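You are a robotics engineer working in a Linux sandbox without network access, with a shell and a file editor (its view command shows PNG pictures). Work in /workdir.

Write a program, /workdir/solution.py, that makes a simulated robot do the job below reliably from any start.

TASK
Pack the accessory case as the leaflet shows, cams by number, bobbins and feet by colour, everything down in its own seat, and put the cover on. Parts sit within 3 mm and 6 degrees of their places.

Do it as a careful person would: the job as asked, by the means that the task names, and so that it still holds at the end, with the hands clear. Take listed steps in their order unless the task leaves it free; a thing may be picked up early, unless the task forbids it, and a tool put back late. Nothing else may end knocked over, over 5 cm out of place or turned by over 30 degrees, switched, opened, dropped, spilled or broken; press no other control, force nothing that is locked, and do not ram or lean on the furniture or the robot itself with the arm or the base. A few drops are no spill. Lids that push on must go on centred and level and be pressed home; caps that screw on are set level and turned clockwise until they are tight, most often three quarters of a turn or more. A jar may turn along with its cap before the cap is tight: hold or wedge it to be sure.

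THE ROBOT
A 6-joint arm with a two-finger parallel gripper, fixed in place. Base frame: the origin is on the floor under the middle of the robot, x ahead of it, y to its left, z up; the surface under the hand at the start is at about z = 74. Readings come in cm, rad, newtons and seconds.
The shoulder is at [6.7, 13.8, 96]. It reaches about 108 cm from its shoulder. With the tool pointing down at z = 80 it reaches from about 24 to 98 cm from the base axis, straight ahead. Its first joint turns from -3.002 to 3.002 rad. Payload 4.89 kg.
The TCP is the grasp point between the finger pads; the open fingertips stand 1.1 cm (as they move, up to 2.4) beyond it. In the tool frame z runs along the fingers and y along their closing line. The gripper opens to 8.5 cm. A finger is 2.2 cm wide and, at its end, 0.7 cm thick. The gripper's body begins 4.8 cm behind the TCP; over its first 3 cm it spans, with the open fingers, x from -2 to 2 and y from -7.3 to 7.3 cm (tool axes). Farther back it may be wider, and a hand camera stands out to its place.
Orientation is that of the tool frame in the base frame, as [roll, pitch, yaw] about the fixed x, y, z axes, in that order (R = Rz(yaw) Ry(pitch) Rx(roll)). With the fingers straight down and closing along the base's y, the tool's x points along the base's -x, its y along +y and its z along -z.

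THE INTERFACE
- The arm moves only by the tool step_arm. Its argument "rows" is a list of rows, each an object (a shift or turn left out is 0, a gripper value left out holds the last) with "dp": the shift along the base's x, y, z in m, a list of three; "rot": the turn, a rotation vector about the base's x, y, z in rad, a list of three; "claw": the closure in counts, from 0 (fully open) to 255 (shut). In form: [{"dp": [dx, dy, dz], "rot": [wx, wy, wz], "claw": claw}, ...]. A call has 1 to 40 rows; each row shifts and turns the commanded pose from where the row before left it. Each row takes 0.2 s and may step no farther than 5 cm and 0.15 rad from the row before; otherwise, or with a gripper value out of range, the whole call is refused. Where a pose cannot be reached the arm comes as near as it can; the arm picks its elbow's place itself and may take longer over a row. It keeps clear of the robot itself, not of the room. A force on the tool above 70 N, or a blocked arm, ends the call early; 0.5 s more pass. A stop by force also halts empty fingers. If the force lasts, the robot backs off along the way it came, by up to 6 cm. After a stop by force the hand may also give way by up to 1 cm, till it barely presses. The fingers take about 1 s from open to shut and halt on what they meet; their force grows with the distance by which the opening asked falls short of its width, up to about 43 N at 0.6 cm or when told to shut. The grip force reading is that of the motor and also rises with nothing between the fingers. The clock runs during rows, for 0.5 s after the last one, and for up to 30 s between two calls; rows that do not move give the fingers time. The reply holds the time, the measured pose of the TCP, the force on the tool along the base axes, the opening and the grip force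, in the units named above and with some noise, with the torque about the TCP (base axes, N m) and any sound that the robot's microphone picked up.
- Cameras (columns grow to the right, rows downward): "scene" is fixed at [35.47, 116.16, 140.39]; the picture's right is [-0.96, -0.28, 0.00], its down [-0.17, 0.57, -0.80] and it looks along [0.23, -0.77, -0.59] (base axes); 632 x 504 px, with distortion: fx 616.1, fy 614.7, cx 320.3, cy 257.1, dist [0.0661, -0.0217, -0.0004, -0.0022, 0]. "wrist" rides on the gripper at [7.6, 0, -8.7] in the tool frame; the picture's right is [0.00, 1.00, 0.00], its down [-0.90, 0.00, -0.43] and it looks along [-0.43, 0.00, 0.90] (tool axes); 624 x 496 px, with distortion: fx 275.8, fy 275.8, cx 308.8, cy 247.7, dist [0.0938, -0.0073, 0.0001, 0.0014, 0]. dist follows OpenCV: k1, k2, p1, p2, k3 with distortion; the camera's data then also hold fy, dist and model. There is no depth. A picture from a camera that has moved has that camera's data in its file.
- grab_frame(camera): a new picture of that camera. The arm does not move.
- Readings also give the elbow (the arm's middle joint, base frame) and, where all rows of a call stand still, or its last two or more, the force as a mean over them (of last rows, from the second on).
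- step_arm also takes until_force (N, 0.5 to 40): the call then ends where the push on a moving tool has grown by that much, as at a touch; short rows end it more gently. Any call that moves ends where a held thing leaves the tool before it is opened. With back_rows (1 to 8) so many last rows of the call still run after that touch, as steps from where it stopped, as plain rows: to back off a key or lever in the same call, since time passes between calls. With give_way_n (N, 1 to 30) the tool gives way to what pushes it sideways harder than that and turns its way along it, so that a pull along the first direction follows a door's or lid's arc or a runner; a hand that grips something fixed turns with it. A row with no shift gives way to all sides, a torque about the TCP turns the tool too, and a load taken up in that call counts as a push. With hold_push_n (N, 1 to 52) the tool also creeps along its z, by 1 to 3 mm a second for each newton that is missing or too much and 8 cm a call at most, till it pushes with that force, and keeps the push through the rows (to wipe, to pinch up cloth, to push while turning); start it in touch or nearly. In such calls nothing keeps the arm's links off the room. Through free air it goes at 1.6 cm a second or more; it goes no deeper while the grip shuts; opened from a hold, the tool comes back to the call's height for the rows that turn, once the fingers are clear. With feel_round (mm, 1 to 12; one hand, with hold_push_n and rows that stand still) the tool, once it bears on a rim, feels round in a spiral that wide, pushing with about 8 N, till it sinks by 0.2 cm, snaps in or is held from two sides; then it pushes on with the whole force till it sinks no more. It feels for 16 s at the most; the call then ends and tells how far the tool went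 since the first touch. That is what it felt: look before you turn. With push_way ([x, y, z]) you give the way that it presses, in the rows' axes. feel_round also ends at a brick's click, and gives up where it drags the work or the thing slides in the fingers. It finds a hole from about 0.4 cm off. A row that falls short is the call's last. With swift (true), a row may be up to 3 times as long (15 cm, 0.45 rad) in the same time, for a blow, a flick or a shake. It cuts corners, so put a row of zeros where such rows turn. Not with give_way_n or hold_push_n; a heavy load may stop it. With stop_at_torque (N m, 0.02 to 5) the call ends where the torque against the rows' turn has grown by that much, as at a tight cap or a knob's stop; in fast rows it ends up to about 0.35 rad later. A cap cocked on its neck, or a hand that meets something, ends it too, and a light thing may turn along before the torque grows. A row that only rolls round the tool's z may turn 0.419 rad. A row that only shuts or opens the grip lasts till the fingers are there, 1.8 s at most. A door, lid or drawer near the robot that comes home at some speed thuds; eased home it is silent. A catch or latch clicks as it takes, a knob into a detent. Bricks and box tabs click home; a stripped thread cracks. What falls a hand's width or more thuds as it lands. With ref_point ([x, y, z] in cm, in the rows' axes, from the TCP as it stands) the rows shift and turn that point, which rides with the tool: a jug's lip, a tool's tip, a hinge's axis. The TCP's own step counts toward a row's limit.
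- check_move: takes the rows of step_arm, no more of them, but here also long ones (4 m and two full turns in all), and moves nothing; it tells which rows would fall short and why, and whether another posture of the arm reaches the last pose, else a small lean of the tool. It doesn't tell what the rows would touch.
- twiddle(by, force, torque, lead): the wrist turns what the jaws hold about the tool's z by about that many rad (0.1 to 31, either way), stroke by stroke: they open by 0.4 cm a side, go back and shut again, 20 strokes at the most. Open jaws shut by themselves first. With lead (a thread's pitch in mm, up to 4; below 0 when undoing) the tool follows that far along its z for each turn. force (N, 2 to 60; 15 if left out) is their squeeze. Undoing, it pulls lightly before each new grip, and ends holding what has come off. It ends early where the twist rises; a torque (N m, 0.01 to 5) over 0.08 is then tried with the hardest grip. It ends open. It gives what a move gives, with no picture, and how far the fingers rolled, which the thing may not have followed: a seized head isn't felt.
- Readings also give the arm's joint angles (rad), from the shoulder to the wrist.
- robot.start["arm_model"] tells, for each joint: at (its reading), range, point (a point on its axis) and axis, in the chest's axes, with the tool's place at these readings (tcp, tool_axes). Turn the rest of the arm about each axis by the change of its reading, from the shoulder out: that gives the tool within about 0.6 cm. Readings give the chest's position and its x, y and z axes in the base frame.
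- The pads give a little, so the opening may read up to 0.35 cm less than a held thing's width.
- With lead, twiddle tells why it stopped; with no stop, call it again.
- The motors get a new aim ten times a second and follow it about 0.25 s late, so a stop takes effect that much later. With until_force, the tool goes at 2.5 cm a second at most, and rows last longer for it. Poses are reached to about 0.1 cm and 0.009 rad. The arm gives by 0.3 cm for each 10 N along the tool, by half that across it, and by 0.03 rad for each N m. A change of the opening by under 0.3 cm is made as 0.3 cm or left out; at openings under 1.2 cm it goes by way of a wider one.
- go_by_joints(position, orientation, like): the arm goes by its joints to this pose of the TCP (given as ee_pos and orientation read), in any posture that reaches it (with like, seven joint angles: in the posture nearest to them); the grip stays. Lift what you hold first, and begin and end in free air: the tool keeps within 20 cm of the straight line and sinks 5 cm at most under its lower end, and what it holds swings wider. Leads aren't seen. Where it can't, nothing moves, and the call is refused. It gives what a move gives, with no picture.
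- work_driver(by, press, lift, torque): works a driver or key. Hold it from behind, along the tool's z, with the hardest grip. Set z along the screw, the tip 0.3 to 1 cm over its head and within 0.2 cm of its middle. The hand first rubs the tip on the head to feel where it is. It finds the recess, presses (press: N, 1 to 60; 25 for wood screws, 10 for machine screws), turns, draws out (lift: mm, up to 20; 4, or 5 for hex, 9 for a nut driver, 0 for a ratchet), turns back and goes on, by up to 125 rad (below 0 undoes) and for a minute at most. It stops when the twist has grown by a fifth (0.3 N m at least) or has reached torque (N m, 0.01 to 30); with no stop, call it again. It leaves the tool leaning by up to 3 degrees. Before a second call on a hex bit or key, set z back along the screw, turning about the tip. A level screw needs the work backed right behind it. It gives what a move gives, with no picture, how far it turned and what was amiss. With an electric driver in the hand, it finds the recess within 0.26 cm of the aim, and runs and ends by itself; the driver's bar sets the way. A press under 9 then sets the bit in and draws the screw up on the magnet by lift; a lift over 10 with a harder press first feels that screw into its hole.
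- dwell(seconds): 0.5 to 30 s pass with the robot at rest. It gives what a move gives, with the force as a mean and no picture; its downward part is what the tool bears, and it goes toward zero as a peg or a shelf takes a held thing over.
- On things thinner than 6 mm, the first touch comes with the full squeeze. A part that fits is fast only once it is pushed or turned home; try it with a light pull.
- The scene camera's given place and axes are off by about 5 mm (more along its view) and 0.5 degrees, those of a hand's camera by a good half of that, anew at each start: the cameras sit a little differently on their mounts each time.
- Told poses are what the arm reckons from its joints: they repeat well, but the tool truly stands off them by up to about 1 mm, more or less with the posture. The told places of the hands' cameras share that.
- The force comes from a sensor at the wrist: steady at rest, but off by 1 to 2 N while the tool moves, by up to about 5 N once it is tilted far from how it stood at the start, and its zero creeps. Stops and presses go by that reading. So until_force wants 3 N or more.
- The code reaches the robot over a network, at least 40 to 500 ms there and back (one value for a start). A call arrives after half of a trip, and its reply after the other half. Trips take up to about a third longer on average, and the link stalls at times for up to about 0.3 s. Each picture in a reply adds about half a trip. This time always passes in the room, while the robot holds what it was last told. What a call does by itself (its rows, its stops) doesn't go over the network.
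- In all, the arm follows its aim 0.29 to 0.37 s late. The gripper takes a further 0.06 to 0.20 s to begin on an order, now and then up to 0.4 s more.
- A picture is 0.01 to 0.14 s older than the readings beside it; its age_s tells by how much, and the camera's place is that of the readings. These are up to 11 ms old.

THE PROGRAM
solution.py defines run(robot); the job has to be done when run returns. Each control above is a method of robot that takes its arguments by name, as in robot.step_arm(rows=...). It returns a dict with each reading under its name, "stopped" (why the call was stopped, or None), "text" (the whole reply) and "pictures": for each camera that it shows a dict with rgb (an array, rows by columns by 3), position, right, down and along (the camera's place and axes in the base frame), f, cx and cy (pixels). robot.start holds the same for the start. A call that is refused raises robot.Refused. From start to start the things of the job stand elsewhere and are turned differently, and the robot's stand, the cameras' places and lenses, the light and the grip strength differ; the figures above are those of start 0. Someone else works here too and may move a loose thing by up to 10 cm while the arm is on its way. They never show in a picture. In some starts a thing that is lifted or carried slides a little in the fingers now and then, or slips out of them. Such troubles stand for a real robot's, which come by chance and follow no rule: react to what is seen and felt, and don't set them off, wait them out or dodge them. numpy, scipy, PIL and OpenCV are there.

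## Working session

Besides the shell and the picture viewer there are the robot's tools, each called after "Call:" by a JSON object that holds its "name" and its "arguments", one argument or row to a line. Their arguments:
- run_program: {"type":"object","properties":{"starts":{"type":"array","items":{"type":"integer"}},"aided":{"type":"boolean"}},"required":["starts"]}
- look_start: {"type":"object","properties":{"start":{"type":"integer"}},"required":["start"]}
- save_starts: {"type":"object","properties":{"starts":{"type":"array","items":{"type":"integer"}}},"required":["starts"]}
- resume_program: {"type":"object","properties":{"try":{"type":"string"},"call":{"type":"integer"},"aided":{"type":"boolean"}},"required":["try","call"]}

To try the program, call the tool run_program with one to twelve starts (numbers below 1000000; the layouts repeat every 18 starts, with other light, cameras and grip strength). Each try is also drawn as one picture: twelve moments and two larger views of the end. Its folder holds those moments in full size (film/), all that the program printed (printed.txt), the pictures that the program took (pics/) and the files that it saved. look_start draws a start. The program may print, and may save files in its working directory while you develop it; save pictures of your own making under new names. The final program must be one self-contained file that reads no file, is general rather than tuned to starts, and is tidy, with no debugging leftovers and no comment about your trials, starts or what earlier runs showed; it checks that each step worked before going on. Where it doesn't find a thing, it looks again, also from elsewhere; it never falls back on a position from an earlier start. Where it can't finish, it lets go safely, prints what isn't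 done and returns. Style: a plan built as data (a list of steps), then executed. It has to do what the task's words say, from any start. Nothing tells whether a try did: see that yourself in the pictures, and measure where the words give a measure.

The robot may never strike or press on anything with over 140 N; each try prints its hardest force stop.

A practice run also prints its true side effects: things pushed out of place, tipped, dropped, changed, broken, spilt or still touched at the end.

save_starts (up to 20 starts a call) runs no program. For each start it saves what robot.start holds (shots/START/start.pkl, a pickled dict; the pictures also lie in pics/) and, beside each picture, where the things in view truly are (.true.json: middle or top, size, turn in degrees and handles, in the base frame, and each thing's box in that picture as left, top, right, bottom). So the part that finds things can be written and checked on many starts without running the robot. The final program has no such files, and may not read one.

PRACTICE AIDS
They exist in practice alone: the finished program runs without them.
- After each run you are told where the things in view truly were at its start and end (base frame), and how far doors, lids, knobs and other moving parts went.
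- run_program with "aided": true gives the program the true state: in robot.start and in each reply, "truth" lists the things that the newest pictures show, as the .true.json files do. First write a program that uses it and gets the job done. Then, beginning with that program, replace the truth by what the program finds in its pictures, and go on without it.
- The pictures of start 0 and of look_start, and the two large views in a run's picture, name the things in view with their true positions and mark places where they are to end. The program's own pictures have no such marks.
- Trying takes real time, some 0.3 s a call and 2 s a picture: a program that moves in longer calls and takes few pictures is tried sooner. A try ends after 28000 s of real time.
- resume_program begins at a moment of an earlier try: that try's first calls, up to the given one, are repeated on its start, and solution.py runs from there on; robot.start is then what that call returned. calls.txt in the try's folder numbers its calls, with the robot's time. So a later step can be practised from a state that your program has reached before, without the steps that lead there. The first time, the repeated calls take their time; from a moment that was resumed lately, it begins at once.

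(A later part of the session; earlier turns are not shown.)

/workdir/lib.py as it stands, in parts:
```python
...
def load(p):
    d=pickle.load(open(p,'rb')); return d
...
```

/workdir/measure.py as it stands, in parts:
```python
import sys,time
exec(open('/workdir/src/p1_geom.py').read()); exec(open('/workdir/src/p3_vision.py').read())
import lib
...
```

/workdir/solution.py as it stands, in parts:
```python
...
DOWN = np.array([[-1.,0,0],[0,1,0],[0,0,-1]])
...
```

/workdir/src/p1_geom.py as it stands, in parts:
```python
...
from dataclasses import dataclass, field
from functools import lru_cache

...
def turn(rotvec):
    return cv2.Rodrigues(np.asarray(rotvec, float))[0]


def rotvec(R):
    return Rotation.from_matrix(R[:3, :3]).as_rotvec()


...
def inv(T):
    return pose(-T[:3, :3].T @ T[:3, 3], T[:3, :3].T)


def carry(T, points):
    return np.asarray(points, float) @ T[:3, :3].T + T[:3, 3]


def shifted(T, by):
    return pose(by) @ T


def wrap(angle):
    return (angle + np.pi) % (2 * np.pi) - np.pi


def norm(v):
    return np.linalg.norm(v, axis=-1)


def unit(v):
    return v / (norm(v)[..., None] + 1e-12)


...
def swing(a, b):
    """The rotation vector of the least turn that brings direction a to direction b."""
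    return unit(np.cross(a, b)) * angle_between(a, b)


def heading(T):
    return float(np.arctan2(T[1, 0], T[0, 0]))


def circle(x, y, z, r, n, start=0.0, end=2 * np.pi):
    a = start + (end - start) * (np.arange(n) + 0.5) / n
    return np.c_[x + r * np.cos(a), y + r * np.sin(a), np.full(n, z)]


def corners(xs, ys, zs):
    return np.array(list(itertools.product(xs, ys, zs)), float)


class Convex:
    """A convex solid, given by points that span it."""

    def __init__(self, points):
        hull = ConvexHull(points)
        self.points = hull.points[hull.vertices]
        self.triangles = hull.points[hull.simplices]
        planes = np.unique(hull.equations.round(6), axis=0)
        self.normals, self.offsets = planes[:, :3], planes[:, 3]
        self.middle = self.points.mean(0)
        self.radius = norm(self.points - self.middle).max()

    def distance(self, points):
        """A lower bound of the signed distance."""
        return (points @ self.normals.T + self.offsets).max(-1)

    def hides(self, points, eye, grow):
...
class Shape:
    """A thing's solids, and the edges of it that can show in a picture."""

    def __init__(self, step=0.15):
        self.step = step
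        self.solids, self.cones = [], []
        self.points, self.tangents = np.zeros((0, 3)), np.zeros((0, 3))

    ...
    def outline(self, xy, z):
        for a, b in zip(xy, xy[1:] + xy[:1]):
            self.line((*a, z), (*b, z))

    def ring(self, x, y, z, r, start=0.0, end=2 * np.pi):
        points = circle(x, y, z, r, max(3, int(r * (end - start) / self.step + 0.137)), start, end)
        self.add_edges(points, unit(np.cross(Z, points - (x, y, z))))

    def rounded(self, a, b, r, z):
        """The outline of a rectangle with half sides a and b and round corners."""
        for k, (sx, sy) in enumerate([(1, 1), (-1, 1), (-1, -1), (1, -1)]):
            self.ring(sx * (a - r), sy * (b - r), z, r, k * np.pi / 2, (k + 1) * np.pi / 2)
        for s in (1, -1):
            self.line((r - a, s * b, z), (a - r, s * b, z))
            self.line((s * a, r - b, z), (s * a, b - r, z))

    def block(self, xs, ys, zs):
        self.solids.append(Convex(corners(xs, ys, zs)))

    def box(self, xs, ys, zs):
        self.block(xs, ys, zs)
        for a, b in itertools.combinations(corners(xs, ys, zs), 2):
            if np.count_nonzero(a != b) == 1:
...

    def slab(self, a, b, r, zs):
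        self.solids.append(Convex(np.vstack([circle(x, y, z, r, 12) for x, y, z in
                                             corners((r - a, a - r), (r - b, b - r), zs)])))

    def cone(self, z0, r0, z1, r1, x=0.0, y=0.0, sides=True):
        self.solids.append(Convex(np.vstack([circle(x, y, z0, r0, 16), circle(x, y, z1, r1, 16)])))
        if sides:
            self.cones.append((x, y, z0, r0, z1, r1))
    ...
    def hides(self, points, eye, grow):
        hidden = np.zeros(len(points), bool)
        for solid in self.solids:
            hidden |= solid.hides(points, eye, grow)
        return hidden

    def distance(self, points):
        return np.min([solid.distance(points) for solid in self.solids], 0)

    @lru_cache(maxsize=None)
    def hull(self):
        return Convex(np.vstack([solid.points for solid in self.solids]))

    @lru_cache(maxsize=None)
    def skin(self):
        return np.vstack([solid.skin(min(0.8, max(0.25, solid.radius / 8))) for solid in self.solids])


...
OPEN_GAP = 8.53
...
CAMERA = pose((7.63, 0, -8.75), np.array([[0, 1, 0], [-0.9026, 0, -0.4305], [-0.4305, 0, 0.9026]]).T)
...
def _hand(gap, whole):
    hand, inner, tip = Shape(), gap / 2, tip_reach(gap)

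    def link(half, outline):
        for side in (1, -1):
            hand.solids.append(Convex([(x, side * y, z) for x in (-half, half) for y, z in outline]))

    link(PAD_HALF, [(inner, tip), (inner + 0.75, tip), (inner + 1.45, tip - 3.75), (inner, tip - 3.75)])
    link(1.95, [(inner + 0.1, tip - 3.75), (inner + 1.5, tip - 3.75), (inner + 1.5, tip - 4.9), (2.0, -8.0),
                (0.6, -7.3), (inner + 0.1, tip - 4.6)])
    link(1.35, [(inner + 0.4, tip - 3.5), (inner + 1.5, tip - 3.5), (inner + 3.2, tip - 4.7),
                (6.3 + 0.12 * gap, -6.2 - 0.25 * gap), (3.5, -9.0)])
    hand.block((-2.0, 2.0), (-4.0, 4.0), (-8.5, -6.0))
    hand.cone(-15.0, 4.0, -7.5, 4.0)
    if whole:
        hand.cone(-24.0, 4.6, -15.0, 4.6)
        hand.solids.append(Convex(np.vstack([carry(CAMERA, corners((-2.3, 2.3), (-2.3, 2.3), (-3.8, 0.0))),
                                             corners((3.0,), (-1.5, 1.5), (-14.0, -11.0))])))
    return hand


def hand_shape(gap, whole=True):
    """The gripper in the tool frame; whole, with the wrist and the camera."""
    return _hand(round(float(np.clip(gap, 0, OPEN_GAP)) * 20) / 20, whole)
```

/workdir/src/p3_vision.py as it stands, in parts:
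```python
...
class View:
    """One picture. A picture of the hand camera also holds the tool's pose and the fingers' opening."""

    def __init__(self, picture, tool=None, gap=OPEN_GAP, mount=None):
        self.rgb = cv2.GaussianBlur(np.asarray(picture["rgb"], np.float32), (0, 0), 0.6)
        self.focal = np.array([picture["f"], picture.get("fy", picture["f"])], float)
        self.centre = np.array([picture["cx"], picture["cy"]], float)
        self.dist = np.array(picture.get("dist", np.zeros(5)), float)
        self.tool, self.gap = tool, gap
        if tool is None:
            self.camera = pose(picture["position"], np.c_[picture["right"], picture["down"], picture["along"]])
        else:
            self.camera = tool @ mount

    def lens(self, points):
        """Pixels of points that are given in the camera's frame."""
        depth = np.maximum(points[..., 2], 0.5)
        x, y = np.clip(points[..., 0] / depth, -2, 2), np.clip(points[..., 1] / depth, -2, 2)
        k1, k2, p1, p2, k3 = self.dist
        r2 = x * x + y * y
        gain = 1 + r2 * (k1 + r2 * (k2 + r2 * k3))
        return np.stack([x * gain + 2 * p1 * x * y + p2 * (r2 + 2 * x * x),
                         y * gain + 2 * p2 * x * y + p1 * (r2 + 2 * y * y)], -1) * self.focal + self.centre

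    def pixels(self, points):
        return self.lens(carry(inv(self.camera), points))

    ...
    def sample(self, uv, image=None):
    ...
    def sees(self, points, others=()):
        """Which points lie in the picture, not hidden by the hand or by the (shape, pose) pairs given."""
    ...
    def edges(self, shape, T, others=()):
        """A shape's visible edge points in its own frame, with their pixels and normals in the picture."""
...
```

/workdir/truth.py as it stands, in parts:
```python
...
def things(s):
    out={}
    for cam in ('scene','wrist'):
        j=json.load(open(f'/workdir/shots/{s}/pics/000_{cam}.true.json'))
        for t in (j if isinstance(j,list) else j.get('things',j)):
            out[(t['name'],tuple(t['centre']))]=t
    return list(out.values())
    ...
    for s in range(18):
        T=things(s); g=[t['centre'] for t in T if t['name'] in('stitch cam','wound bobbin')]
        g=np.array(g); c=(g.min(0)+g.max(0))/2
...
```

View /workdir/pics/t.png

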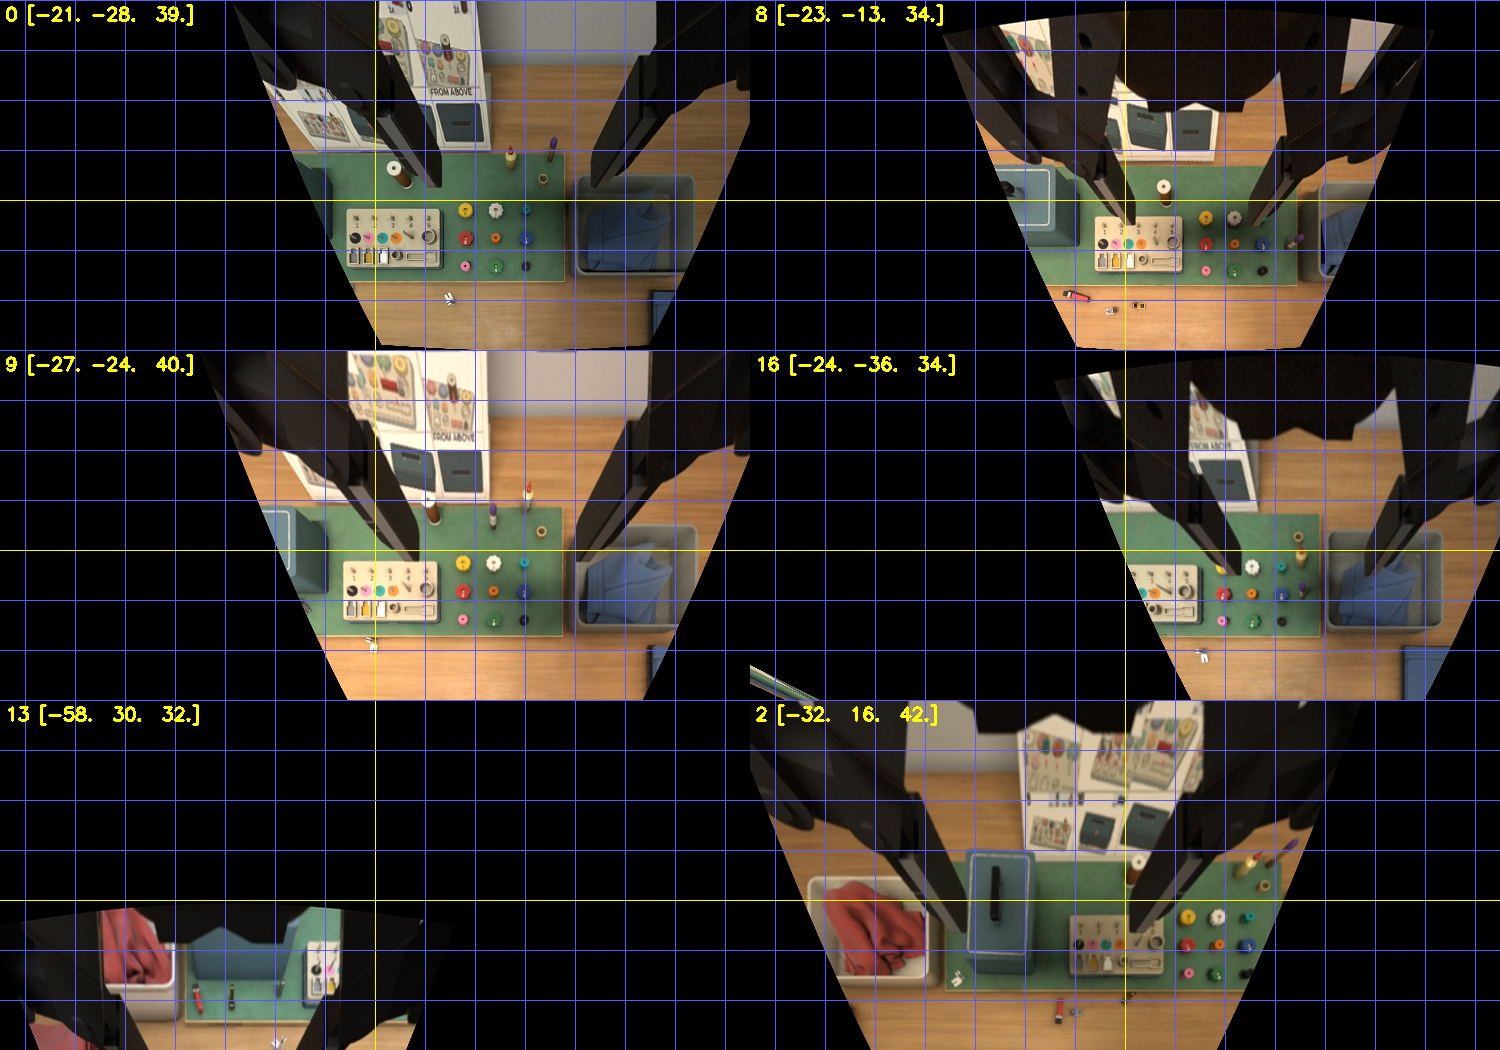

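```bash
cd /workdir && python3 - <<'E'
s=open('src/p1_geom.py').read()
s=s.replace('''    def __init__(self, points):
        hull = ConvexHull(points)
''','''    def __init__(self, points, paint=None):
        hull = ConvexHull(points)
        self.paint = paint
''')
s=s.replace('''    def __init__(self, step=0.15):
        self.step = step
''','''    def __init__(self, paint=None, step=0.15):
        self.paint, self.step = paint, step
''')
s=s.replace('''    def block(self, xs, ys, zs):
        self.solids.append(Convex(corners(xs, ys, zs)))

    def box(self, xs, ys, zs):
        self.block(xs, ys, zs)
''','''    def solid(self, points, paint=None):
        self.solids.append(Convex(points, paint or self.paint))

    def block(self, xs, ys, zs, paint=None):
        self.solid(corners(xs, ys, zs), paint)

    def box(self, xs, ys, zs, paint=None):
        self.block(xs, ys, zs, paint)
''')
s=s.replace('''    def slab(self, a, b, r, zs):
        self.solids.append(Convex(np.vstack([circle(x, y, z, r, 12) for x, y, z in
                                             corners((r - a, a - r), (r - b, b - r), zs)])))

    def cone(self, z0, r0, z1, r1, x=0.0, y=0.0, sides=True):
        self.solids.append(Convex(np.vstack([circle(x, y, z0, r0, 16), circle(x, y, z1, r1, 16)])))
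''','''    def slab(self, a, b, r, zs, paint=None):
        self.solid(np.vstack([circle(*at, r, 12) for at in corners((r - a, a - r), (r - b, b - r), zs)]), paint)

    def cone(self, z0, r0, z1, r1, x=0.0, y=0.0, paint=None, sides=True):
        self.solid(np.vstack([circle(x, y, z0, r0, 16), circle(x, y, z1, r1, 16)]), paint)
''')
s=s.replace("hand.solids.append(Convex([(x, side * y, z) for x in (-half, half) for y, z in outline]))","hand.solid([(x, side * y, z) for x in (-half, half) for y, z in outline])")
s=s.replace('''        hand.solids.append(Convex(np.vstack([carry(CAMERA, corners((-2.3, 2.3), (-2.3, 2.3), (-3.8, 0.0))),
                                             corners((3.0,), (-1.5, 1.5), (-14.0, -11.0))])))''','''        hand.solid(np.vstack([carry(CAMERA, corners((-2.3, 2.3), (-2.3, 2.3), (-3.8, 0.0))),
                              corners((3.0,), (-1.5, 1.5), (-14.0, -11.0))]))''')
s=s.replace("- 3.28","- 3.32")
s=s.replace('''    @lru_cache(maxsize=None)
    def hull(self):
        return Convex(np.vstack([solid.points for solid in self.solids]))

    @lru_cache(maxsize=None)
    def skin(self):
''','''    @cached_property
    def vertices(self):
        return np.vstack([solid.points for solid in self.solids])

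    @cached_property
    def middle(self):
        return (self.vertices.min(0) + self.vertices.max(0)) / 2

    @cached_property
    def radius(self):
        return float(norm(self.vertices - self.middle).max())

    @cached_property
    def skin(self):
''')
s=s.replace("from functools import lru_cache","from functools import cached_property, lru_cache")
open('src/p1_geom.py','w').write(s)
E
cat > src/p2_models.py <<'E'


# ------------------------------------------------------------------------------------- the things

PAINTS = {
    "mat": (80, 120, 86), "wood": (170, 125, 80), "plate": (185, 172, 145), "case": (72, 98, 110),
    "white": (195, 190, 172), "red": (170, 48, 42), "blue": (45, 68, 118), "green": (42, 112, 60),
    "yellow": (205, 165, 36), "black": (28, 27, 26), "pink": (205, 90, 130), "teal": (18, 122, 116),
    "orange": (205, 108, 25), "grey": (100, 100, 98), "brass": (150, 115, 40), "brown": (95, 55, 30),
    "oil": (195, 172, 85), "purple": (100, 50, 125),
}


@dataclass
class Grip:
    """The pads press about the point; an axis of None closes any way across the thing's own z."""
    point: tuple
    axis: np.ndarray
    width: float
    depth: float


@dataclass(eq=False)
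class Kind:
    """A thing to be packed.

    seat: its pose in the tray's frame. entry: how far above the seat it may first touch.
    downs: the directions in its own frame that can point down at rest, the better ones first.
    flip: an axis about which half a turn leaves it the same. spins: any turn about its own z does.
    """
    name: str
    shape: Shape
    seat: np.ndarray
    entry: float
    grips: list
    downs: list
    flip: np.ndarray = None
    spins: bool = False

    def rests(self):
        """Its poses at rest on the plane z = 0, with its middle over the origin."""
        for down in self.downs:
            R = turn(X * np.pi) if down[2] > 0.99 else turn(swing(np.array(down, float), -Z))
            yield pose(-R @ self.shape.middle * (1, 1, 0) - Z * (self.shape.vertices @ R[2]).min(), R)


def cam(paint, lobes):
    shape = Shape(paint)
    shape.cone(0, 1.5, 0.8, 1.5, sides=False)
    rim = [(r * np.cos(a), r * np.sin(a)) for k in range(lobes)
           for r, a in zip((1.65, 1.65, 1.52, 1.52), (k + np.array([-0.12, 0.12, 0.3, 0.7])) * 2 * np.pi / lobes)]
    shape.solid([(x, y, z) for x, y in rim if np.hypot(x, y) > 1.6 for z in (0.08, 0.72)])
    for z in (0, 0.8):
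        shape.ring(0, 0, z, 0.45)
        shape.outline(rim, 0.4 + 0.825 * (z - 0.4))
    return shape


def spool(radius, core, height, hole, paint, flanges):
    shape = Shape(paint)
    shape.cone(0.15, core, height - 0.15, core)
    for z in (0, height - 0.15):
        shape.cone(z, radius, z + 0.15, radius, paint=flanges, sides=False)
        shape.ring(0, 0, z + 0.075, radius + 0.01)
    for z in (0, height):
        shape.ring(0, 0, z, hole)
    return shape


def foot(paint, opening, roller=False):
    shape = Shape(paint)
    shape.block((-0.8, 0.8), (-1.54, 0.44), (0, 0.25))
    shape.block((-0.455, 0.455), (0.44, 1.54), (0, 0.25))
    shape.box((-0.45, 0.45), (0.6, 1.4), (0.25, 2.4))
    half = [(0.8, -1.54), (0.8, 0.44), (0.455, 0.44), (0.455, 1.54)]
    for z in (0, 0.25):
        shape.outline(half + [(-x, y) for x, y in half[::-1]], z)
        shape.outline([tuple(corner[:2]) for corner in corners(*opening, (0,))[[0, 1, 3, 2]]], z)
    for y in (0.87, 1.13):
        shape.line((-0.45, y, 2.4), (0.45, y, 2.4))
    if roller:
        shape.solid([(x, y - 0.75, z + 0.3) for x in (-0.5, 0.5) for y, z, _ in circle(0, 0, 0, 0.3, 8)], "black")
    return shape


def brush():
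    shape = Shape("red")
    shape.box((-3.0, 1.25), (-0.5, 0.5), (0.03, 1.37))
    shape.box((1.25, 1.79), (-0.8, 0.8), (0, 1.4), "grey")
    shape.box((1.79, 3.0), (-0.78, 0.78), (0.02, 1.38), "black")
    return shape


def turned(*pieces):
    """A round thing made of pieces (z0, r0, z1, r1, paint)."""
    shape = Shape()
    for z0, r0, z1, r1, paint in pieces:
        shape.cone(z0, r0, z1, r1, paint=paint)
    for z, r in sorted({end for piece in pieces for end in (piece[0:2], piece[2:4])}):
        shape.ring(0, 0, z, r)
    return shape


def cover():
    shape = Shape("case", 0.4)
    shape.slab(11, 7, 1.05, (0, 6.6))
    shape.rounded(11, 7, 1.05, 0)
    for grow in (0, 0.2):
        shape.rounded(9.65 + grow, 5.63 + grow, 0.66 + grow, 6.6)
    shape.box((-4.7, 4.7), (-0.65, 0.65), (8.3, 9.6), "black")
    for x in (-3.9, 3.9):
        shape.cone(6.6, 0.4, 8.3, 0.4, x, 0, "black", sides=False)
    return shape


CAMS = [("white", 9), ("red", 6), ("blue", 12), ("green", 8), ("yellow", 18)]
BOBBINS = ["black", "pink", "teal", "orange"]
FEET = [("grey", ((-0.45, 0.45), (-1.0, -0.55)), False), ("brass", ((-0.55, 0.55), (-1.2, -0.3)), True),
        ("white", ((-0.15, 0.15), (-1.54, -0.5)), False)]
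UPRIGHT, LYING = (0, 0, -1), (0, 1, 0)
FOOT_DOWNS = [UPRIGHT, (0, 2.15, 0.14), (2.15, 0, 0.35), (-2.15, 0, 0.35), (0, -2.15, 2.14)]

KINDS = {kind.name: kind for kind in [
    *[Kind(f"cam {k + 1}", cam(paint, lobes), pose((4.1 * k - 8.2, 4.2, 0)), 1.2,
           [Grip((0, 0, 0.4), None, 3.3, 0.25)], [UPRIGHT, LYING]) for k, (paint, lobes) in enumerate(CAMS)],
    *[Kind(f"{paint} bobbin", spool(1.05, 0.9, 1.1, 0.3, paint, paint), pose((3.1 * k - 8.6, -0.1, 0)), 1.3,
           [Grip((0, 0, 0.55), None, 2.1, 0.4)], [UPRIGHT, LYING], X, True) for k, paint in enumerate(BOBBINS)],
    *[Kind(f"{paint} foot", foot(paint, opening, roller), pose((3.3 * k - 8.6, -4.25, 0)), 0.45,
           [Grip((0, 1.0, 1.8), X, 0.9, 0.8), Grip((0, 1.0, 1.8), Y, 0.8, 0.3)], FOOT_DOWNS)
      for k, (paint, opening, roller) in enumerate(FEET)],
    Kind("brush", brush(), pose((6.6, -4.2, 0)), 0.45,
         [Grip((-0.15, 0, 1.0), Y, 1.0, 0.35), Grip((0, 0, 0.7), X, 6.0, 0.45)],
         [UPRIGHT, (-0.07, 1, 0), (-0.07, -1, 0)], X),
    Kind("reel", spool(1.5, 1.425, 4.2, 0.43, "brown", "white"), pose((4.4, -0.1, 0)), 3.4,
         [Grip((0, 0, 3.0), None, 3.0, 0.8)], [UPRIGHT, LYING], X, True),
    Kind("needle tube", turned((0, 0.7, 3.6, 0.7, "wood"), (3.6, 0.74, 4.66, 0.74, "purple"),
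                               (4.66, 0.74, 5.0, 0.49, "purple")), pose((1.3, -4.2, 0)), 1.2,
         [Grip((0, 0, 3.7), None, 1.45, 1.0)], [UPRIGHT, LYING], spins=True),
    Kind("oiler", turned((0, 1.2, 3.0, 1.2, "oil"), (3.0, 1.2, 3.6, 0.5, "oil"), (3.6, 0.54, 4.2, 0.54, "red"),
                         (4.2, 0.25, 5.2, 0.12, "red")), pose((8.5, -0.1, 0)), 1.2,
         [Grip((0, 0, 2.3), None, 2.4, 0.7)], [UPRIGHT, LYING], spins=True),
    Kind("cover", cover(), pose((0, 0, -0.8)), 6.0, [Grip((0, 0, 8.95), Y, 1.3, 1.0)], [UPRIGHT], Z),
]}


def tray():
    """The case's base. Its frame lies on the plate's top; x runs to the right and y to the back."""
    shape = Shape("plate", 0.3)
    shape.slab(11, 7, 1.0, (-1.6, -0.8), "case")
    shape.slab(10.63, 6.63, 0.73, (-0.8, 0))
    shape.rounded(10.63, 6.63, 0.73, 0)
    for z in (-1.6, -0.8):
        shape.rounded(11, 7, 1.0, z)

    def post(name, radius, height, tip, top):
        x, y = KINDS[name].seat[:2, 3]
        shape.cone(0, radius, height, radius, x, y)
        shape.cone(height, radius, top, tip, x, y, sides=False)
        shape.ring(x, y, 0, radius)
        shape.ring(x, y, top, tip)

    def cup(name, outer, inner):
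        x, y = KINDS[name].seat[:2, 3]
        shape.cone(0, outer, 1.2, outer, x, y)
        for z, r in ((0, outer), (1.2, outer), (1.2, inner)):
            shape.ring(x, y, z, r)

    for k in range(len(CAMS)):
        post(f"cam {k + 1}", 0.4, 0.9, 0.26, 1.2)
    for paint in BOBBINS:
        post(f"{paint} bobbin", 0.25, 1.1, 0.15, 1.3)
        x, y = KINDS[f"{paint} bobbin"].seat[:2, 3]
        shape.cone(0, 1.3, 0.01, 1.3, x, y, paint, sides=False)
        shape.ring(x, y, 0, 1.3)
    post("reel", 0.33, 3.1, 0.2, 3.4)
    cup("oiler", 1.57, 1.39)
    cup("needle tube", 1.07, 0.89)
    for paint, _, _ in FEET:
        x = KINDS[f"{paint} foot"].seat[0, 3]
        shape.box((x - 1.14, x + 1.14), (-6.13, -2.36), (0, 0.45))
        half = [(0.9, -5.9), (0.9, -3.7), (0.555, -3.7), (0.555, -2.6)]
        shape.outline([(x + a, b) for a, b in half] + [(x - a, b) for a, b in half[::-1]], 0.45)
    for wall, z in ((0, 0.45), (0.2, 0.45), (0.2, 0)):
        half = [(3.5 - wall, 0.62), (7.68 - wall, 0.62), (7.68 - wall, 0.92), (9.7 + wall, 0.92)]
        shape.outline([(a, b + wall - 4.2) for a, b in half] + [(a, -b - wall - 4.2) for a, b in half[::-1]], z)
    shape.block((3.3, 7.48), (-5.02, -3.38), (0, 0.45))
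    shape.block((7.48, 9.9), (-5.32, -3.08), (0, 0.45))
    return shape


def board():
    """The green work board. Its frame lies on its top; x runs to the back."""
    shape = Shape("mat", 1.0)
    shape.box((-15, 15), (-40, 40), (-BOARD_HEIGHT, 0))
    return shape


def basket():
    shape = Shape(step=0.8)
    shape.slab(10, 12, 2, (0, 9.5))
    shape.rounded(10, 12, 2, 9.5)
    return shape


def leaflet():
    shape = Shape(step=1.0)
    shape.solid([(x, y, z) for x, z in ((0, 0), (15.5, 27), (19, 0)) for y in (-21.5, 21.5)])
    return shape


BOARD_HEIGHT, TRAY_HEIGHT = 1.2, 1.6
TRAY, BOARD = tray(), board()
FURNITURE = {"leaflet": (leaflet(), (15.9, 0)), "left basket": (basket(), (-4, 53)),
             "right basket": (basket(), (-4, -53))}
E
cat > src/p4_arm.py <<'E'


# ---------------------------------------------------------------------------------------- the arm

class Trouble(Exception):
    """A step did not go as it should."""


class Arm:
    """The arm's kinematics and its moves. aim is the commanded pose, tool the one that was read."""

    def __init__(self, robot):
        self.robot = robot
        self.reading = robot.start
        model = robot.start["arm_model"]
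        self.moving = [k for k, axis in enumerate(model["axis"]) if norm(np.array(axis)) > 0.5]
        self.zero, self.limits, points, axes = (np.array(model[key], float)[self.moving]
                                                for key in ("at", "range", "point", "axis"))
        chest = pose(robot.start["chest position"], np.array(robot.start["chest axes"]).T)
        self.points, self.axes = carry(chest, points), unit(axes @ chest[:3, :3].T)
        self.tool_at_zero = chest @ pose(model["tcp"], turn(rotvec(np.array(model["tool_axes"]).T)))
        self.aim = self.tool

    @property
    def tool(self):
        return pose(self.reading["ee_pos"], Rotation.from_euler("xyz", self.reading["orientation"]).as_matrix())

    @property
    def gap(self):
        return self.reading["finger_gap"]

    @property
    def joints(self):
        return np.array(self.reading["joint angles"], float)[self.moving]

    def forward(self, joints):
        """The tool's pose, and a point and the axis of each joint."""
        T, points, axes = np.eye(4), [], []
        for point, axis, angle in zip(self.points, self.axes, joints - self.zero):
            points.append(T[:3, :3] @ point + T[:3, 3])
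            axes.append(T[:3, :3] @ axis)
            R = turn(axis * angle)
            T = T @ pose(point - R @ point, R)
        return T @ self.tool_at_zero, np.array(points), np.array(axes)

    def solve(self, goal, near=None):
        """The joint angles for a pose, in the posture near those given; None if they are out of range."""
        joints = np.array(self.zero if near is None else near)
        if near is None:
            bearings = [np.arctan2(*(T[:2, 3] - self.points[0, :2])[::-1]) for T in (goal, self.tool_at_zero)]
            joints[0] += wrap(bearings[0] - bearings[1])
            turned_by = rotvec(self.forward(joints)[0][:3, :3].T @ goal[:3, :3])[2]
            joints[-1] += turned_by * np.sign(self.axes[-1] @ self.tool_at_zero[:3, 2])
        for _ in range(20):
            T, points, axes = self.forward(joints)
            miss = np.r_[(goal[:3, 3] - T[:3, 3]) / 30, cv2.Rodrigues(goal[:3, :3] @ T[:3, :3].T)[0][:, 0]]
            if norm(miss) < 1e-3:
                if near is None:
                    joints[-1] = wrap(joints[-1])
                margin = np.minimum(joints - self.limits[:, 0], self.limits[:, 1] - joints)
                bent = joints[2] > 0.2 and abs(np.sin(joints[4])) > 0.3
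                return joints if bent and margin.min() > 0.04 else None
            J = np.vstack([np.cross(axes, T[:3, 3] - points).T / 30, axes.T])
            step = np.linalg.solve(J.T @ J + 1e-4 * np.eye(len(joints)), J.T @ miss)
            joints = joints + step / max(1, abs(step).max() / 0.4)
        return None

    def call(self, rows, **guards):
        self.reading = self.robot.step_arm(rows=rows, **guards)
        return self.reading["stopped"]

    def follow(self, poses, **guards):
        """Go through the poses, one a row. Returns why the arm stopped early, or None."""
        for first in range(0, len(poses), 40):
            rows = []
            for T in poses[first:first + 40]:
                rows.append({"dp": ((T[:3, 3] - self.aim[:3, 3]) / 100).tolist(),
                             "rot": rotvec(T[:3, :3] @ self.aim[:3, :3].T).tolist()})
                self.aim = T
            stopped = self.call(rows, **guards)
            if stopped or norm(self.tool[:3, 3] - self.aim[:3, 3]) > 0.6:
                self.aim = self.tool
                return stopped or "the arm fell short"
        return None

    def line(self, goal, stride):
        """The poses on the straight way to the goal."""
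        shift, spin = goal[:3, 3] - self.aim[:3, 3], rotvec(goal[:3, :3] @ self.aim[:3, :3].T)
        n = int(max(norm(shift) / stride, norm(spin) / 0.12)) + 1
        return [pose(self.aim[:3, 3] + shift * k / n, turn(spin * k / n) @ self.aim[:3, :3]) for k in range(1, n + 1)]

    def go(self, poses):
        stopped = self.follow(poses + poses[-1:])
        if stopped:
            raise Trouble(stopped)

    def move(self, goal, stride=1.5):
        self.go(self.line(goal, stride))

    def feel(self, goal, force, stride=0.15):
        """Go slowly toward the goal. Returns whether something stopped the tool."""
        return self.follow(self.line(goal, stride), until_force=force) is not None

    def settle(self, goal, within=0.05, tries=4):
        """Go to the goal, and nudge the tool till the readings put it over that place."""
        self.move(goal, 0.6)
        for _ in range(tries):
            miss = (goal[:3, 3] - self.tool[:3, 3]) * (1, 1, 0)
            if abs(miss).max() < within:
                break
            there = shifted(self.aim, 0.7 * miss)
            self.go([shifted(there, Z * 0.4), there])

    def fingers(self, gap):
        self.call([{"claw": int(round(255 * np.clip(1 - gap / OPEN_GAP, 0, 1)))}])
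E
cat > src/p5_world.py <<'E'


# --------------------------------------------------------------------------------------- the room

class World:
    """What is known of the bench: things maps a name to a shape and its pose."""

    FLOOR_ALLOWANCE = 0.2

    def __init__(self, arm):
        self.arm = arm
        self.things, self.skins = {}, {}

    def put(self, name, shape, T):
        self.things[name] = (shape, T)
        skin = carry(T, shape.skin)
        self.skins[name] = (skin, skin.min(0), skin.max(0))

    def drop(self, name):
        self.things.pop(name, None)
        self.skins.pop(name, None)

    def pose(self, name):
        return self.things[name][1]

    def others(self, *skip):
        return [thing for name, thing in self.things.items() if name not in skip]

    def floor(self, point):
        """The height of the board or the table under a point."""
        board = self.pose("board")
        on_board = (abs(carry(inv(board), point)[..., :2]) <= BOARD.vertices.max(0)[:2]).all(-1)
        return board[2, 3] - BOARD_HEIGHT * ~on_board

    def clearance(self, body, T, skip=(), far=3.0):
        """How far a shape at this pose is from the table and the things, up to far."""
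        tips = carry(T, body.vertices)
        low, high = tips.min(0) - far, tips.max(0) + far
        least = min(far, tips[:, 2].min() - self.pose("board")[2, 3] + BOARD_HEIGHT + self.FLOOR_ALLOWANCE)
        near = [np.zeros((0, 3))]
        for name, (shape, P) in self.things.items():
            skin, skin_low, skin_high = self.skins[name]
            if name in skip or (skin_low > high).any() or (skin_high < low).any():
                continue
            sunk = Z * self.FLOOR_ALLOWANCE * (name in ("board", "tray"))
            close = tips[((tips > skin_low - far) & (tips < skin_high + far)).all(1)]
            if len(close):
                least = min(least, shape.distance(carry(inv(P), close + sunk)).min())
            near.append(skin[((skin > low) & (skin < high)).all(1)] - sunk)
        near = carry(inv(T), np.vstack(near))
        for solid in body.solids:
            close = near[((near > solid.points.min(0) - least) & (near < solid.points.max(0) + least)).all(1)]
            if len(close):
                least = min(least, solid.distance(close).min())
        return float(least)

    def reaches(self, tool, near=None):
        """The joint angles for this pose, if the wrist and the forearm then keep off the furniture."""
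        joints = self.arm.solve(tool, near)
        if joints is not None:
            points = self.arm.forward(joints)[1]
            points = np.vstack([np.linspace(points[2], points[3], 4), points[4:]])
            tall = [thing for name, thing in self.things.items() if name in FURNITURE or name == "cover"]
            if all(shape.distance(carry(inv(T), points)).min() > 8 for shape, T in tall):
                return joints
        return None

    def route(self, goal, gap, load=None, skip=()):
        """Poses that lead up, across and down to the goal; load is a held (shape, pose in the tool frame)."""
        start, first, last = self.arm.aim, self.arm.joints, self.reaches(goal)
        if last is None:
            raise Trouble("the place is out of reach")
        bodies = [(hand_shape(gap), np.eye(4))] + ([load] if load else [])

        def room(T):
            return min(self.clearance(shape, T @ hold, skip) for shape, hold in bodies)

        def lowest(T):
            return min(carry(T @ hold, shape.vertices)[:, 2].min() for shape, hold in bodies)

        shift = goal[:3, 3] - start[:3, 3]
        n = int(max(norm(shift) / 3.5, abs(last - first)[3:].sum() / 0.13,
                    norm(rotvec(goal[:3, :3] @ start[:3, :3].T)) / 0.1)) + 1
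        shares = np.cumsum(np.minimum(1, 0.5 * np.minimum(np.arange(1, n + 3), np.arange(n + 2, 0, -1))))
        across = [pose(start[:3, 3] + s * shift, self.arm.forward(first + s * (last - first))[0][:3, :3])
                  for s in shares[:-1] / shares[-1]]
        across = [start] + across + [goal]
        level = self.pose("board")[2, 3] + TRAVEL_HEIGHT
        if norm(shift[:2]) < 2.5 and n < 4:
            level = min(level, lowest(start), lowest(goal))
        for extra in (0, 1.5, 3, 5, 7, 10, 14, 19):
            raised = [shifted(T, Z * max(0, level + extra - lowest(T))) for T in across]
            wanted = min(1.5, 0.8 * room(raised[0]), 0.8 * room(raised[-1])) if level < lowest(start) + 0.01 else 1.5
            if all(room(T) >= wanted for T in raised):
                poses = evened([start] + raised + [goal])
                joints = first
                for T in poses:
                    joints = None if joints is None else self.reaches(T, joints)
                if joints is not None:
                    return poses
        raise Trouble("there is no free way")


TRAVEL_HEIGHT = 6.2


def evened(poses):
    """The same way without its first pose, in steps that one row can make."""
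    rows = []
    for a, b in zip(poses, poses[1:]):
        shift, spin = b[:3, 3] - a[:3, 3], rotvec(b[:3, :3] @ a[:3, :3].T)
        stride = 4.5 if norm(shift[:2]) > 0.1 else 2.5
        n = int(np.ceil(max(norm(shift) / stride, norm(spin) / 0.145) - 1e-6))
        rows += [pose(a[:3, 3] + shift * k / n, turn(spin * k / n) @ a[:3, :3]) for k in range(1, n + 1)]
    return rows or poses[-1:]
E
```

```text
(no output)
```

```bash
cd /workdir && cat >> src/p3_vision.py <<'E'


def tones(rgb):
    """Two hues and a brightness, which a colour cast or a shadow only shifts."""
    r, g, b = np.moveaxis(np.log(np.asarray(rgb, np.float32) + 12), -1, 0)
    return np.stack([r - g, b - g, 0.2 * (r + g + b)], -1)


def fill(image, outline, value):
    """Paint the convex hull of some pixels."""
    hull = cv2.convexHull((np.clip(outline, -4000, 4000) * 16).round().astype(np.int32))
    cv2.fillConvexPoly(image, hull, value, cv2.LINE_8, 4)


def find_from_above(views, shape, height, top, ground, middle, cell, headings):
    """Match a big thing's look from above against the pictures; height is its frame's, top its face's in that frame.

    Returns how well the best place fits (up to 1), and the pose there.
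    """
    steps = np.arange(-75, 75, cell)
    grid = np.stack(np.broadcast_arrays(middle[0] + steps, middle[1] + steps[:, None], height + top), -1)
    total, count = np.zeros(grid.shape, np.float32), np.zeros(grid.shape[:2], np.float32)
    for view in views:
        seen = view.sees(grid.reshape(-1, 3)).reshape(count.shape)
        weight = seen * norm(grid - view.camera[:3, 3]) ** -6 * 1e12
        total += weight[..., None] * tones(view.sample(view.pixels(grid)))
        count += weight
    known = count > 0
    if not known.any():
        return 0.0, None
    plan = np.where(known[..., None], total / (count[..., None] + 1e-9), 0).astype(np.float32)
    plan[~known] = plan[known].mean(0)
    plan += np.random.default_rng(0).normal(0, 0.03, plan.shape).astype(np.float32)
    best = (0.0, None)
    for yaw in headings:
        T = pose(R=turn(Z * yaw))
        half = np.ceil((abs(carry(T, shape.vertices)).max(0)[:2] + 2) / cell).astype(int)
        look = np.zeros((*(2 * half[::-1] + 1), 3), np.float32) + tones(PAINTS[ground])
        for solid in sorted(shape.solids, key=lambda solid: solid.points[:, 2].max()):
            fill(look, carry(T, solid.points)[:, :2] / cell + half, tones(PAINTS[solid.paint]).tolist())
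        fit = cv2.matchTemplate(plan, cv2.GaussianBlur(look, (0, 0), 1), cv2.TM_CCOEFF_NORMED)
        _, score, _, corner = cv2.minMaxLoc(fit)
        if score > best[0]:
            best = (score, shifted(T, grid[corner[1] + half[1], corner[0] + half[0]] - Z * top))
    return best
E
cat > dev.py <<'E'
import sys,time,pickle,glob
sys.path.insert(0,'/workdir')
for _f in sorted(glob.glob('/workdir/src/p*.py')): exec(compile(open(_f).read(),_f,'exec'))
import lib,truth
np.set_printoptions(precision=2,suppress=True,linewidth=170)
def told(c): 
    U,_,Vt=np.linalg.svd(np.c_[c['right'],c['down'],c['along']]); return pose(c['position'],U@Vt)
def grid_of(s):
    g=np.array([t['centre'] for t in truth.things(s%18) if t['name'] in('stitch cam','wound bobbin')]); return (g.min(0)+g.max(0))/2
def show(v,items=(),at=None,size=None,f=3,col=(255,0,255),gain=None):
    im=np.clip(v.rgb*(gain or 150/np.percentile(v.rgb,90)),0,255).astype(np.uint8); im=cv2.resize(im,None,fx=f,fy=f,interpolation=cv2.INTER_CUBIC)
    for shape,T in items:
        _,uv,n=v.edges(shape,T)
        for p in uv: cv2.circle(im,tuple(np.round((p+.5)*f-.5).astype(int)),1 if f>2 else 0,col,-1)
    if size:
        c=(v.pixels(np.array(at))+.5)*f; im=cv2.getRectSubPix(im,(size,size),tuple(map(float,c)))
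    return np.ascontiguousarray(im[::-1,::-1])
E
cat > /tmp/m.py <<'E'
exec(open('/workdir/dev.py').read())
import os
for s in sorted(map(int,os.listdir('shots'))):
    d=lib.load(f'shots/{s}/start.pkl'); g=grid_of(s)
    v=View(d['pictures']['scene']); t=time.time()
    a,T=find_from_above([v],TRAY,76.8,0,'mat',(65,20),0.5,np.arange(0,2*np.pi,0.15)); t1=time.time()-t
    b,B=find_from_above([v],BOARD,75.2,0,'wood',(65,20),1.0,np.arange(-1.5,1.55,0.05))
    c,C=find_from_above([v],KINDS['cover'].shape,75.2,6.6,'mat',(65,20),0.6,np.arange(0,np.pi,0.1))
    print(s,'%.2f'%a,(T[:3,3]-g)[:2],'%.0f'%np.degrees(heading(T)),'| %.2f'%b,(B[:3,3]-g)[:2],'%.0f'%np.degrees(heading(B)),'| %.2f'%c,(C[:3,3]-g)[:2],'%.0f'%np.degrees(heading(C)),'%.1f'%t1, v.sample(v.pixels((g+(11,23.5,-1))[None])),v.sample(v.pixels((g+(-20,13.5,-2))[None])))
E
python3 /tmp/m.py
```

```text
0 0.72 [ 0. 24.] -94 | 0.42 [ 5.5 23.5] 0 | 0.42 [  0.5 -22.5] 120 0.4 [[ 79.59 105.14  80.26]] [[170.22 128.88  81.28]]
1 0.76 [-0.5 24. ] -94 | 0.42 [ 4.5 33.5] 3 | 0.37 [-0.5 76.7] 40 0.4 [[ 87.72 115.7   88.18]] [[133.39  97.98  63.2 ]]
2 0.74 [ 0.5 23.5] -94 | 0.45 [ 5.5 24.5] -3 | 0.39 [ 0.1 73.9] 52 0.4 [[69.54 89.03 61.93]] [[151.15 110.79  66.28]]
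3 0.79 [ 1. 24.] -94 | 0.50 [ 5.5 25.5] -3 | 0.57 [ 8.5 50.3] 92 0.4 [[ 77.35 101.74  76.41]] [[149.89 116.44  79.44]]
4 0.68 [ 0.5 25. ] -94 | 0.39 [ 5.5 35.5] 3 | 0.29 [-0.1 71.3] 0 0.4 [[ 89.5  113.06  80.35]] [[116.75  83.39  48.88]]
5 0.75 [ 0. 23.] -94 | 0.40 [  4.5 -14.5] -6 | 0.39 [ -0.7 -24.9] 138 0.4 [[ 82.81 106.16  75.93]] [[165.74 121.42  73.53]]
6 0.73 [-0.5 24.5] -94 | 0.43 [ 4.5 22.5] 0 | 0.33 [ 7.3 50.9] 92 0.4 [[ 77.42 100.94  78.7 ]] [[133.79  97.55  65.39]]
7 0.76 [ 0.  23.5] -94 | 0.42 [ 5.5 23.5] -6 | 0.38 [ -0.9 -24.1] 138 0.4 [[ 87.3  114.17  85.67]] [[176.32 131.    82.77]]
8 0.73 [ 0.5 23. ] -94 | 0.42 [ 6.5 23.5] -6 | 0.37 [ 9.7 49.5] 92 0.4 [[ 89.58 120.78  89.4 ]] [[190.54 147.8   91.92]]
9 0.78 [-0.5 23.5] -94 | 0.46 [ 4.5 24.5] 0 | 0.42 [ 7.5 49.9] 92 0.4 [[ 95.22 123.93  91.46]] [[190.1  142.06  90.05]]
10 0.74 [-0.5 24.5] -94 | 0.44 [ 4.5 24.5] -3 | 0.38 [ -0.5 -22.7] 138 0.4 [[ 79.56 104.17  75.4 ]] [[158.63 118.82  71.22]]
11 0.71 [-1.5 25. ] -94 | 0.36 [ 3.5 26.5] 6 | 0.32 [-29.9  72.9] 0 0.4 [[ 99.36 130.23  92.63]] [[184.91 139.32  82.66]]
12 0.77 [ 0.  23.5] -85 | 0.52 [ 4.5 24.5] 0 | 0.48 [ 7.1 48.3] 86 0.5 [[ 83.83 110.6   79.74]] [[128.69  96.61  63.32]]
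13 0.80 [-0.5 24. ] -94 | 0.47 [ 4.5 24.5] 3 | 0.39 [-0.7 77.1] 52 0.4 [[ 80.23 113.58  94.02]] [[155.16 127.43  91.31]]
14 0.63 [ 1. 25.] -94 | 0.35 [ 6.5 20.5] -6 | 0.31 [-29.9  67.5] 0 0.4 [[225.18 217.46 179.34]] [[218.19 167.34 109.14]]
15 0.77 [ 0.5 25. ] -94 | 0.42 [ 6.5 34.5] -3 | 0.37 [-24.5  79.3] 0 0.4 [[ 92.03 121.16  92.2 ]] [[181.77 141.36  91.97]]
16 0.81 [ 1. 23.] -94 | 0.50 [ 6.5 23.5] 0 | 0.55 [ 8.3 48.5] 92 0.4 [[ 90.12 118.98  89.41]] [[187.75 146.83 100.87]]
17 0.73 [ 1.5 23.5] -94 | 0.44 [ 7.5 23.5] 0 | 0.42 [ 8.9 50.1] 92 0.4 [[71.61 92.96 67.26]] [[158.11 117.3   71.49]]
18 0.75 [ 1.  22.5] -94 | 0.41 [ 6.5 21.5] 3 | 0.41 [  0.5 -25.5] 126 0.4 [[ 76.34 100.92  72.56]] [[149.6  111.94  68.69]]
19 0.75 [ 1.  22.5] -94 | 0.38 [ 6.5 22.5] 3 | 0.41 [ 9.7 49.1] 92 0.4 [[ 92.07 124.83  97.06]] [[129.54  97.62  63.4 ]]
22 0.66 [-0.5 24.5] -94 | 0.42 [ 4.5 18.5] -3 | 0.31 [ 7.7 50.9] 92 0.4 [[67.68 85.38 65.55]] [[163.26 119.79  78.06]]
24 0.74 [ 0.  22.5] -85 | 0.45 [ 4.5 29.5] 3 | 0.32 [ 0.1 70.7] 29 0.4 [[70.98 95.16 70.57]] [[130.51  97.32  62.94]]
25 0.71 [ 0.  24.5] -85 | 0.44 [ 4.5 24.5] 0 | 0.47 [ 6.9 50.3] 92 0.4 [[ 92.97 129.29 105.79]] [[229.69 184.82 133.76]]
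26 0.75 [ 0.5 24.5] -94 | 0.47 [ 6.5 24.5] 0 | 0.38 [ 9.1 50.7] 92 0.4 [[ 89.25 108.29  73.86]] [[168.36 118.94  68.93]]
28 0.78 [ 0.  23.5] -94 | 0.46 [ 5.5 29.5] 0 | 0.37 [ 0.1 75.1] 34 0.4 [[ 97.04 130.91 100.39]] [[172.73 132.48  89.9 ]]
35 0.77 [ 1. 24.] -94 | 0.44 [ 6.5 32.5] -3 | 0.39 [ 1.7 77.1] 40 0.4 [[ 86.09 117.14  87.92]] [[157.79 123.9   80.71]]
37 0.71 [-1.5 24.5] -94 | 0.39 [ 3.5 22.5] -3 | 0.39 [ -1.7 -21.1] 138 0.4 [[ 74.66 101.51  75.59]] [[148.03 110.88  69.08]]
40 0.73 [-0.5 22.5] -94 | 0.42 [ 4.5 30.5] 0 | 0.34 [-26.5  74.9] 0 0.4 [[64.78 89.15 66.98]] [[133.41 103.35  65.38]]
42 0.80 [ 0.5 22.5] -85 | 0.45 [ 5.5 24.5] 0 | 0.54 [ 7.3 48.5] 92 0.4 [[ 87.9  109.75  77.  ]] [[179.9  134.61  86.09]]
1000 0.74 [-1. 25.] -94 | 0.40 [ 4.5 37.5] 0 | 0.37 [-25.7  78.1] 0 0.4 [[70.21 96.26 72.33]] [[93.44 69.82 41.7 ]]
1001 0.73 [ 0.5 24. ] -94 | 0.42 [  4.5 -11.5] -6 | 0.40 [  0.1 -22.5] 138 0.5 [[71.25 92.05 67.61]] [[136.7   98.51  58.91]]
1002 0.68 [ 0.5 25. ] -94 | 0.35 [ 5.5 17.5] -3 | 0.23 [ -0.1 -21.9] 155 0.4 [[73.33 99.57 79.1 ]] [[139.01 110.4   72.49]]
5003 0.71 [ 0.  23.5] -94 | 0.45 [ 4.5 23.5] 3 | 0.39 [ -0.1 -27.3] 138 0.4 [[101.8  135.87 101.49]] [[165.44 125.45  82.54]]
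5004 0.77 [ 0.5 22.5] -94 | 0.47 [ 5.5 22.5] 0 | 0.56 [ 7.7 49.5] 92 0.4 [[ 95.91 124.24  91.97]] [[193.91 147.16  93.8 ]]
```

```bash
cd /workdir && cat >> src/p5_world.py <<'E'
E
python3 - <<'E'
s=open('/workdir/src/p5_world.py').read()
s=s.replace('''    def route(self, goal''','''    def viewpoints(self, target, distance, azimuth, slope, mount, skip=()):
        """Poses of the open hand from which the camera sees the target, those nearest the wished direction first."""
        options = [(abs(aside) + 1.5 * abs(tip) + lean + 0.04 * back, azimuth + aside, slope + tip, lean, distance + back)
                   for aside in np.arange(-12, 12) * np.pi / 12 for tip in (0, -0.25, 0.25, 0.5)
                   for lean in (0, 0.25, 0.5) for back in (0, 6, 14) if lean - 0.1 < slope + tip < 1.1]
        around = target + 1.3 * np.array([X, -X, Y, -Y, Z]) + Z * 0.4
        for _, az, slope, lean, distance in sorted(options):
            R = turn(Z * az) @ turn(-Y * (max(0.0, slope - 0.42) + lean)) @ DOWN
            eye = target - distance * np.array([np.sin(slope) * np.cos(az), np.sin(slope) * np.sin(az), -np.cos(slope)])
            tool = pose(eye - R @ mount[:3, 3], R)
            if (self.clearance(hand_shape(OPEN_GAP), tool) > 2.5 and self.reaches(tool) is not None
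                    and not any(shape.hides(carry(inv(T), around), carry(inv(T), eye), 0).any()
                                for shape, T in self.others("board", "tray", *skip))):
                yield tool

    def route(self, goal''')
open('/workdir/src/p5_world.py','w').write(s)
E
cat > src/p6_packer.py <<'E'


# ------------------------------------------------------------------------------------- the packer

class Packer:
    def __init__(self, robot):
        self.robot, self.arm = robot, Arm(robot)
        self.world = World(self.arm)
        self.told_mount = inv(self.arm.tool) @ View(robot.start["pictures"]["wrist"]).camera
        self.mount = self.told_mount
        self.views = []

    def look(self):
        picture = self.robot.grab_frame(camera="wrist")["pictures"]["wrist"]
        view = View(picture)
        view.attach(view.camera @ inv(self.told_mount), self.arm.gap, self.mount)
        return view

    def travel(self, goal, load=None, skip=()):
        self.arm.go(self.world.route(goal, self.arm.gap, load, skip))

    def look_at(self, target, distance, azimuth, slope, skip=()):
        for tool in itertools.islice(self.world.viewpoints(target, distance, azimuth, slope, self.mount, skip), 4):
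            try:
                self.travel(tool)
                return self.look()
            except Trouble:
                continue
        raise Trouble("no place to look from")

    def furnish(self, board):
        self.world.put("board", BOARD, board)
        for name, (shape, at) in FURNITURE.items():
            self.world.put(name, shape, board @ pose((*at, -BOARD_HEIGHT)))

    def find_tray(self):
        scene = View(self.robot.start["pictures"]["scene"])
        score, tray = find_from_above([scene], TRAY, 76.8, 0, "mat", (65, 20), 0.5, np.arange(0, 2 * np.pi, 0.1))
        self.world.put("tray", TRAY, tray)
        self.furnish(tray @ pose((0, 5.5, -TRAY_HEIGHT), turn(Z * np.pi / 2)))

    def survey(self):
        board = self.world.pose("board")
        spots = [(-18, -30), (-18, 0), (-18, 30), (8, 30), (8, 0), (8, -30)]
        self.views = [self.look_at(carry(board, (*spot, 0)), 32, heading(board), 0.3) for spot in spots]

    def calibrate(self):
        tray = self.world.pose("tray")
        return [self.look_at(tray[:3, 3], 23, heading(tray) + azimuth, slope) for azimuth, slope in
                ((0.1, 0.3), (0.8, 0.7), (1.57, 0.15), (2.3, 0.7), (3.1, 0.3))]
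E
python3 - <<'E'
s=open('/workdir/src/p3_vision.py').read()
a=s.index('    def __init__(self, picture'); b=s.index('    def lens')
s=s[:a]+'''    def __init__(self, picture):
        self.rgb = cv2.GaussianBlur(np.asarray(picture["rgb"], np.float32), (0, 0), 0.6)
        self.focal = np.array([picture["f"], picture.get("fy", picture["f"])], float)
        self.centre = np.array([picture["cx"], picture["cy"]], float)
        self.dist = np.array(picture.get("dist", np.zeros(5)), float)
        axes = np.c_[picture["right"], picture["down"], picture["along"]]
        self.camera = pose(picture["position"], turn(rotvec(axes)))
        self.tool, self.gap = None, OPEN_GAP

    def attach(self, tool, gap, mount):
        self.tool, self.gap, self.camera = tool, gap, tool @ mount

'''+s[b:]
open('/workdir/src/p3_vision.py','w').write(s)
E
cat > /tmp/tail.py <<'E'

import pickle
def run(robot):
    grab=robot.grab_frame
    p=Packer(robot); log=[]
    class R:
        def grab_frame(s,camera):
            r=grab(camera=camera); log.append((r['pictures'][camera],p.arm.gap,p.arm.tool)); return r
    p.robot=R(); p.robot.start=robot.start
    try:
        p.find_tray()
        p.survey()
        tr=p.world.pose('tray')
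        p.world.put('cover',KINDS['cover'].shape,tr@pose((-26.5,7,-1.6)))
        p.calibrate()
        rng=np.random.default_rng(int(abs(robot.start['ee_pos'][0])*100))
        seen={}
        for k in range(1):
            for t in robot.start['truth']+p.arm.reading['truth']: seen[t['name']]=t
        for name in ('zigzag foot','roller foot','glide foot','race brush','oiler','needle tube'):
            t=seen.get(name)
            if t is None: print('no',name); continue
            if name in('oiler','needle tube') and not t['tilt']: continue
            az=rng.uniform(-1.5,1.5)
            for a,s in ((az,.6),(az+1.4*(1 if az<0 else -1),.3)):
                p.look_at(np.array(t['centre']),21,a,s); log[-1]+=(name,)
    finally:
        pickle.dump((p.told_mount,log,robot.start['truth'],p.arm.reading['truth']),open('log.pkl','wb'))
E
cat src/p*.py /tmp/tail.py > solution.py
```

```text
(no output)
```

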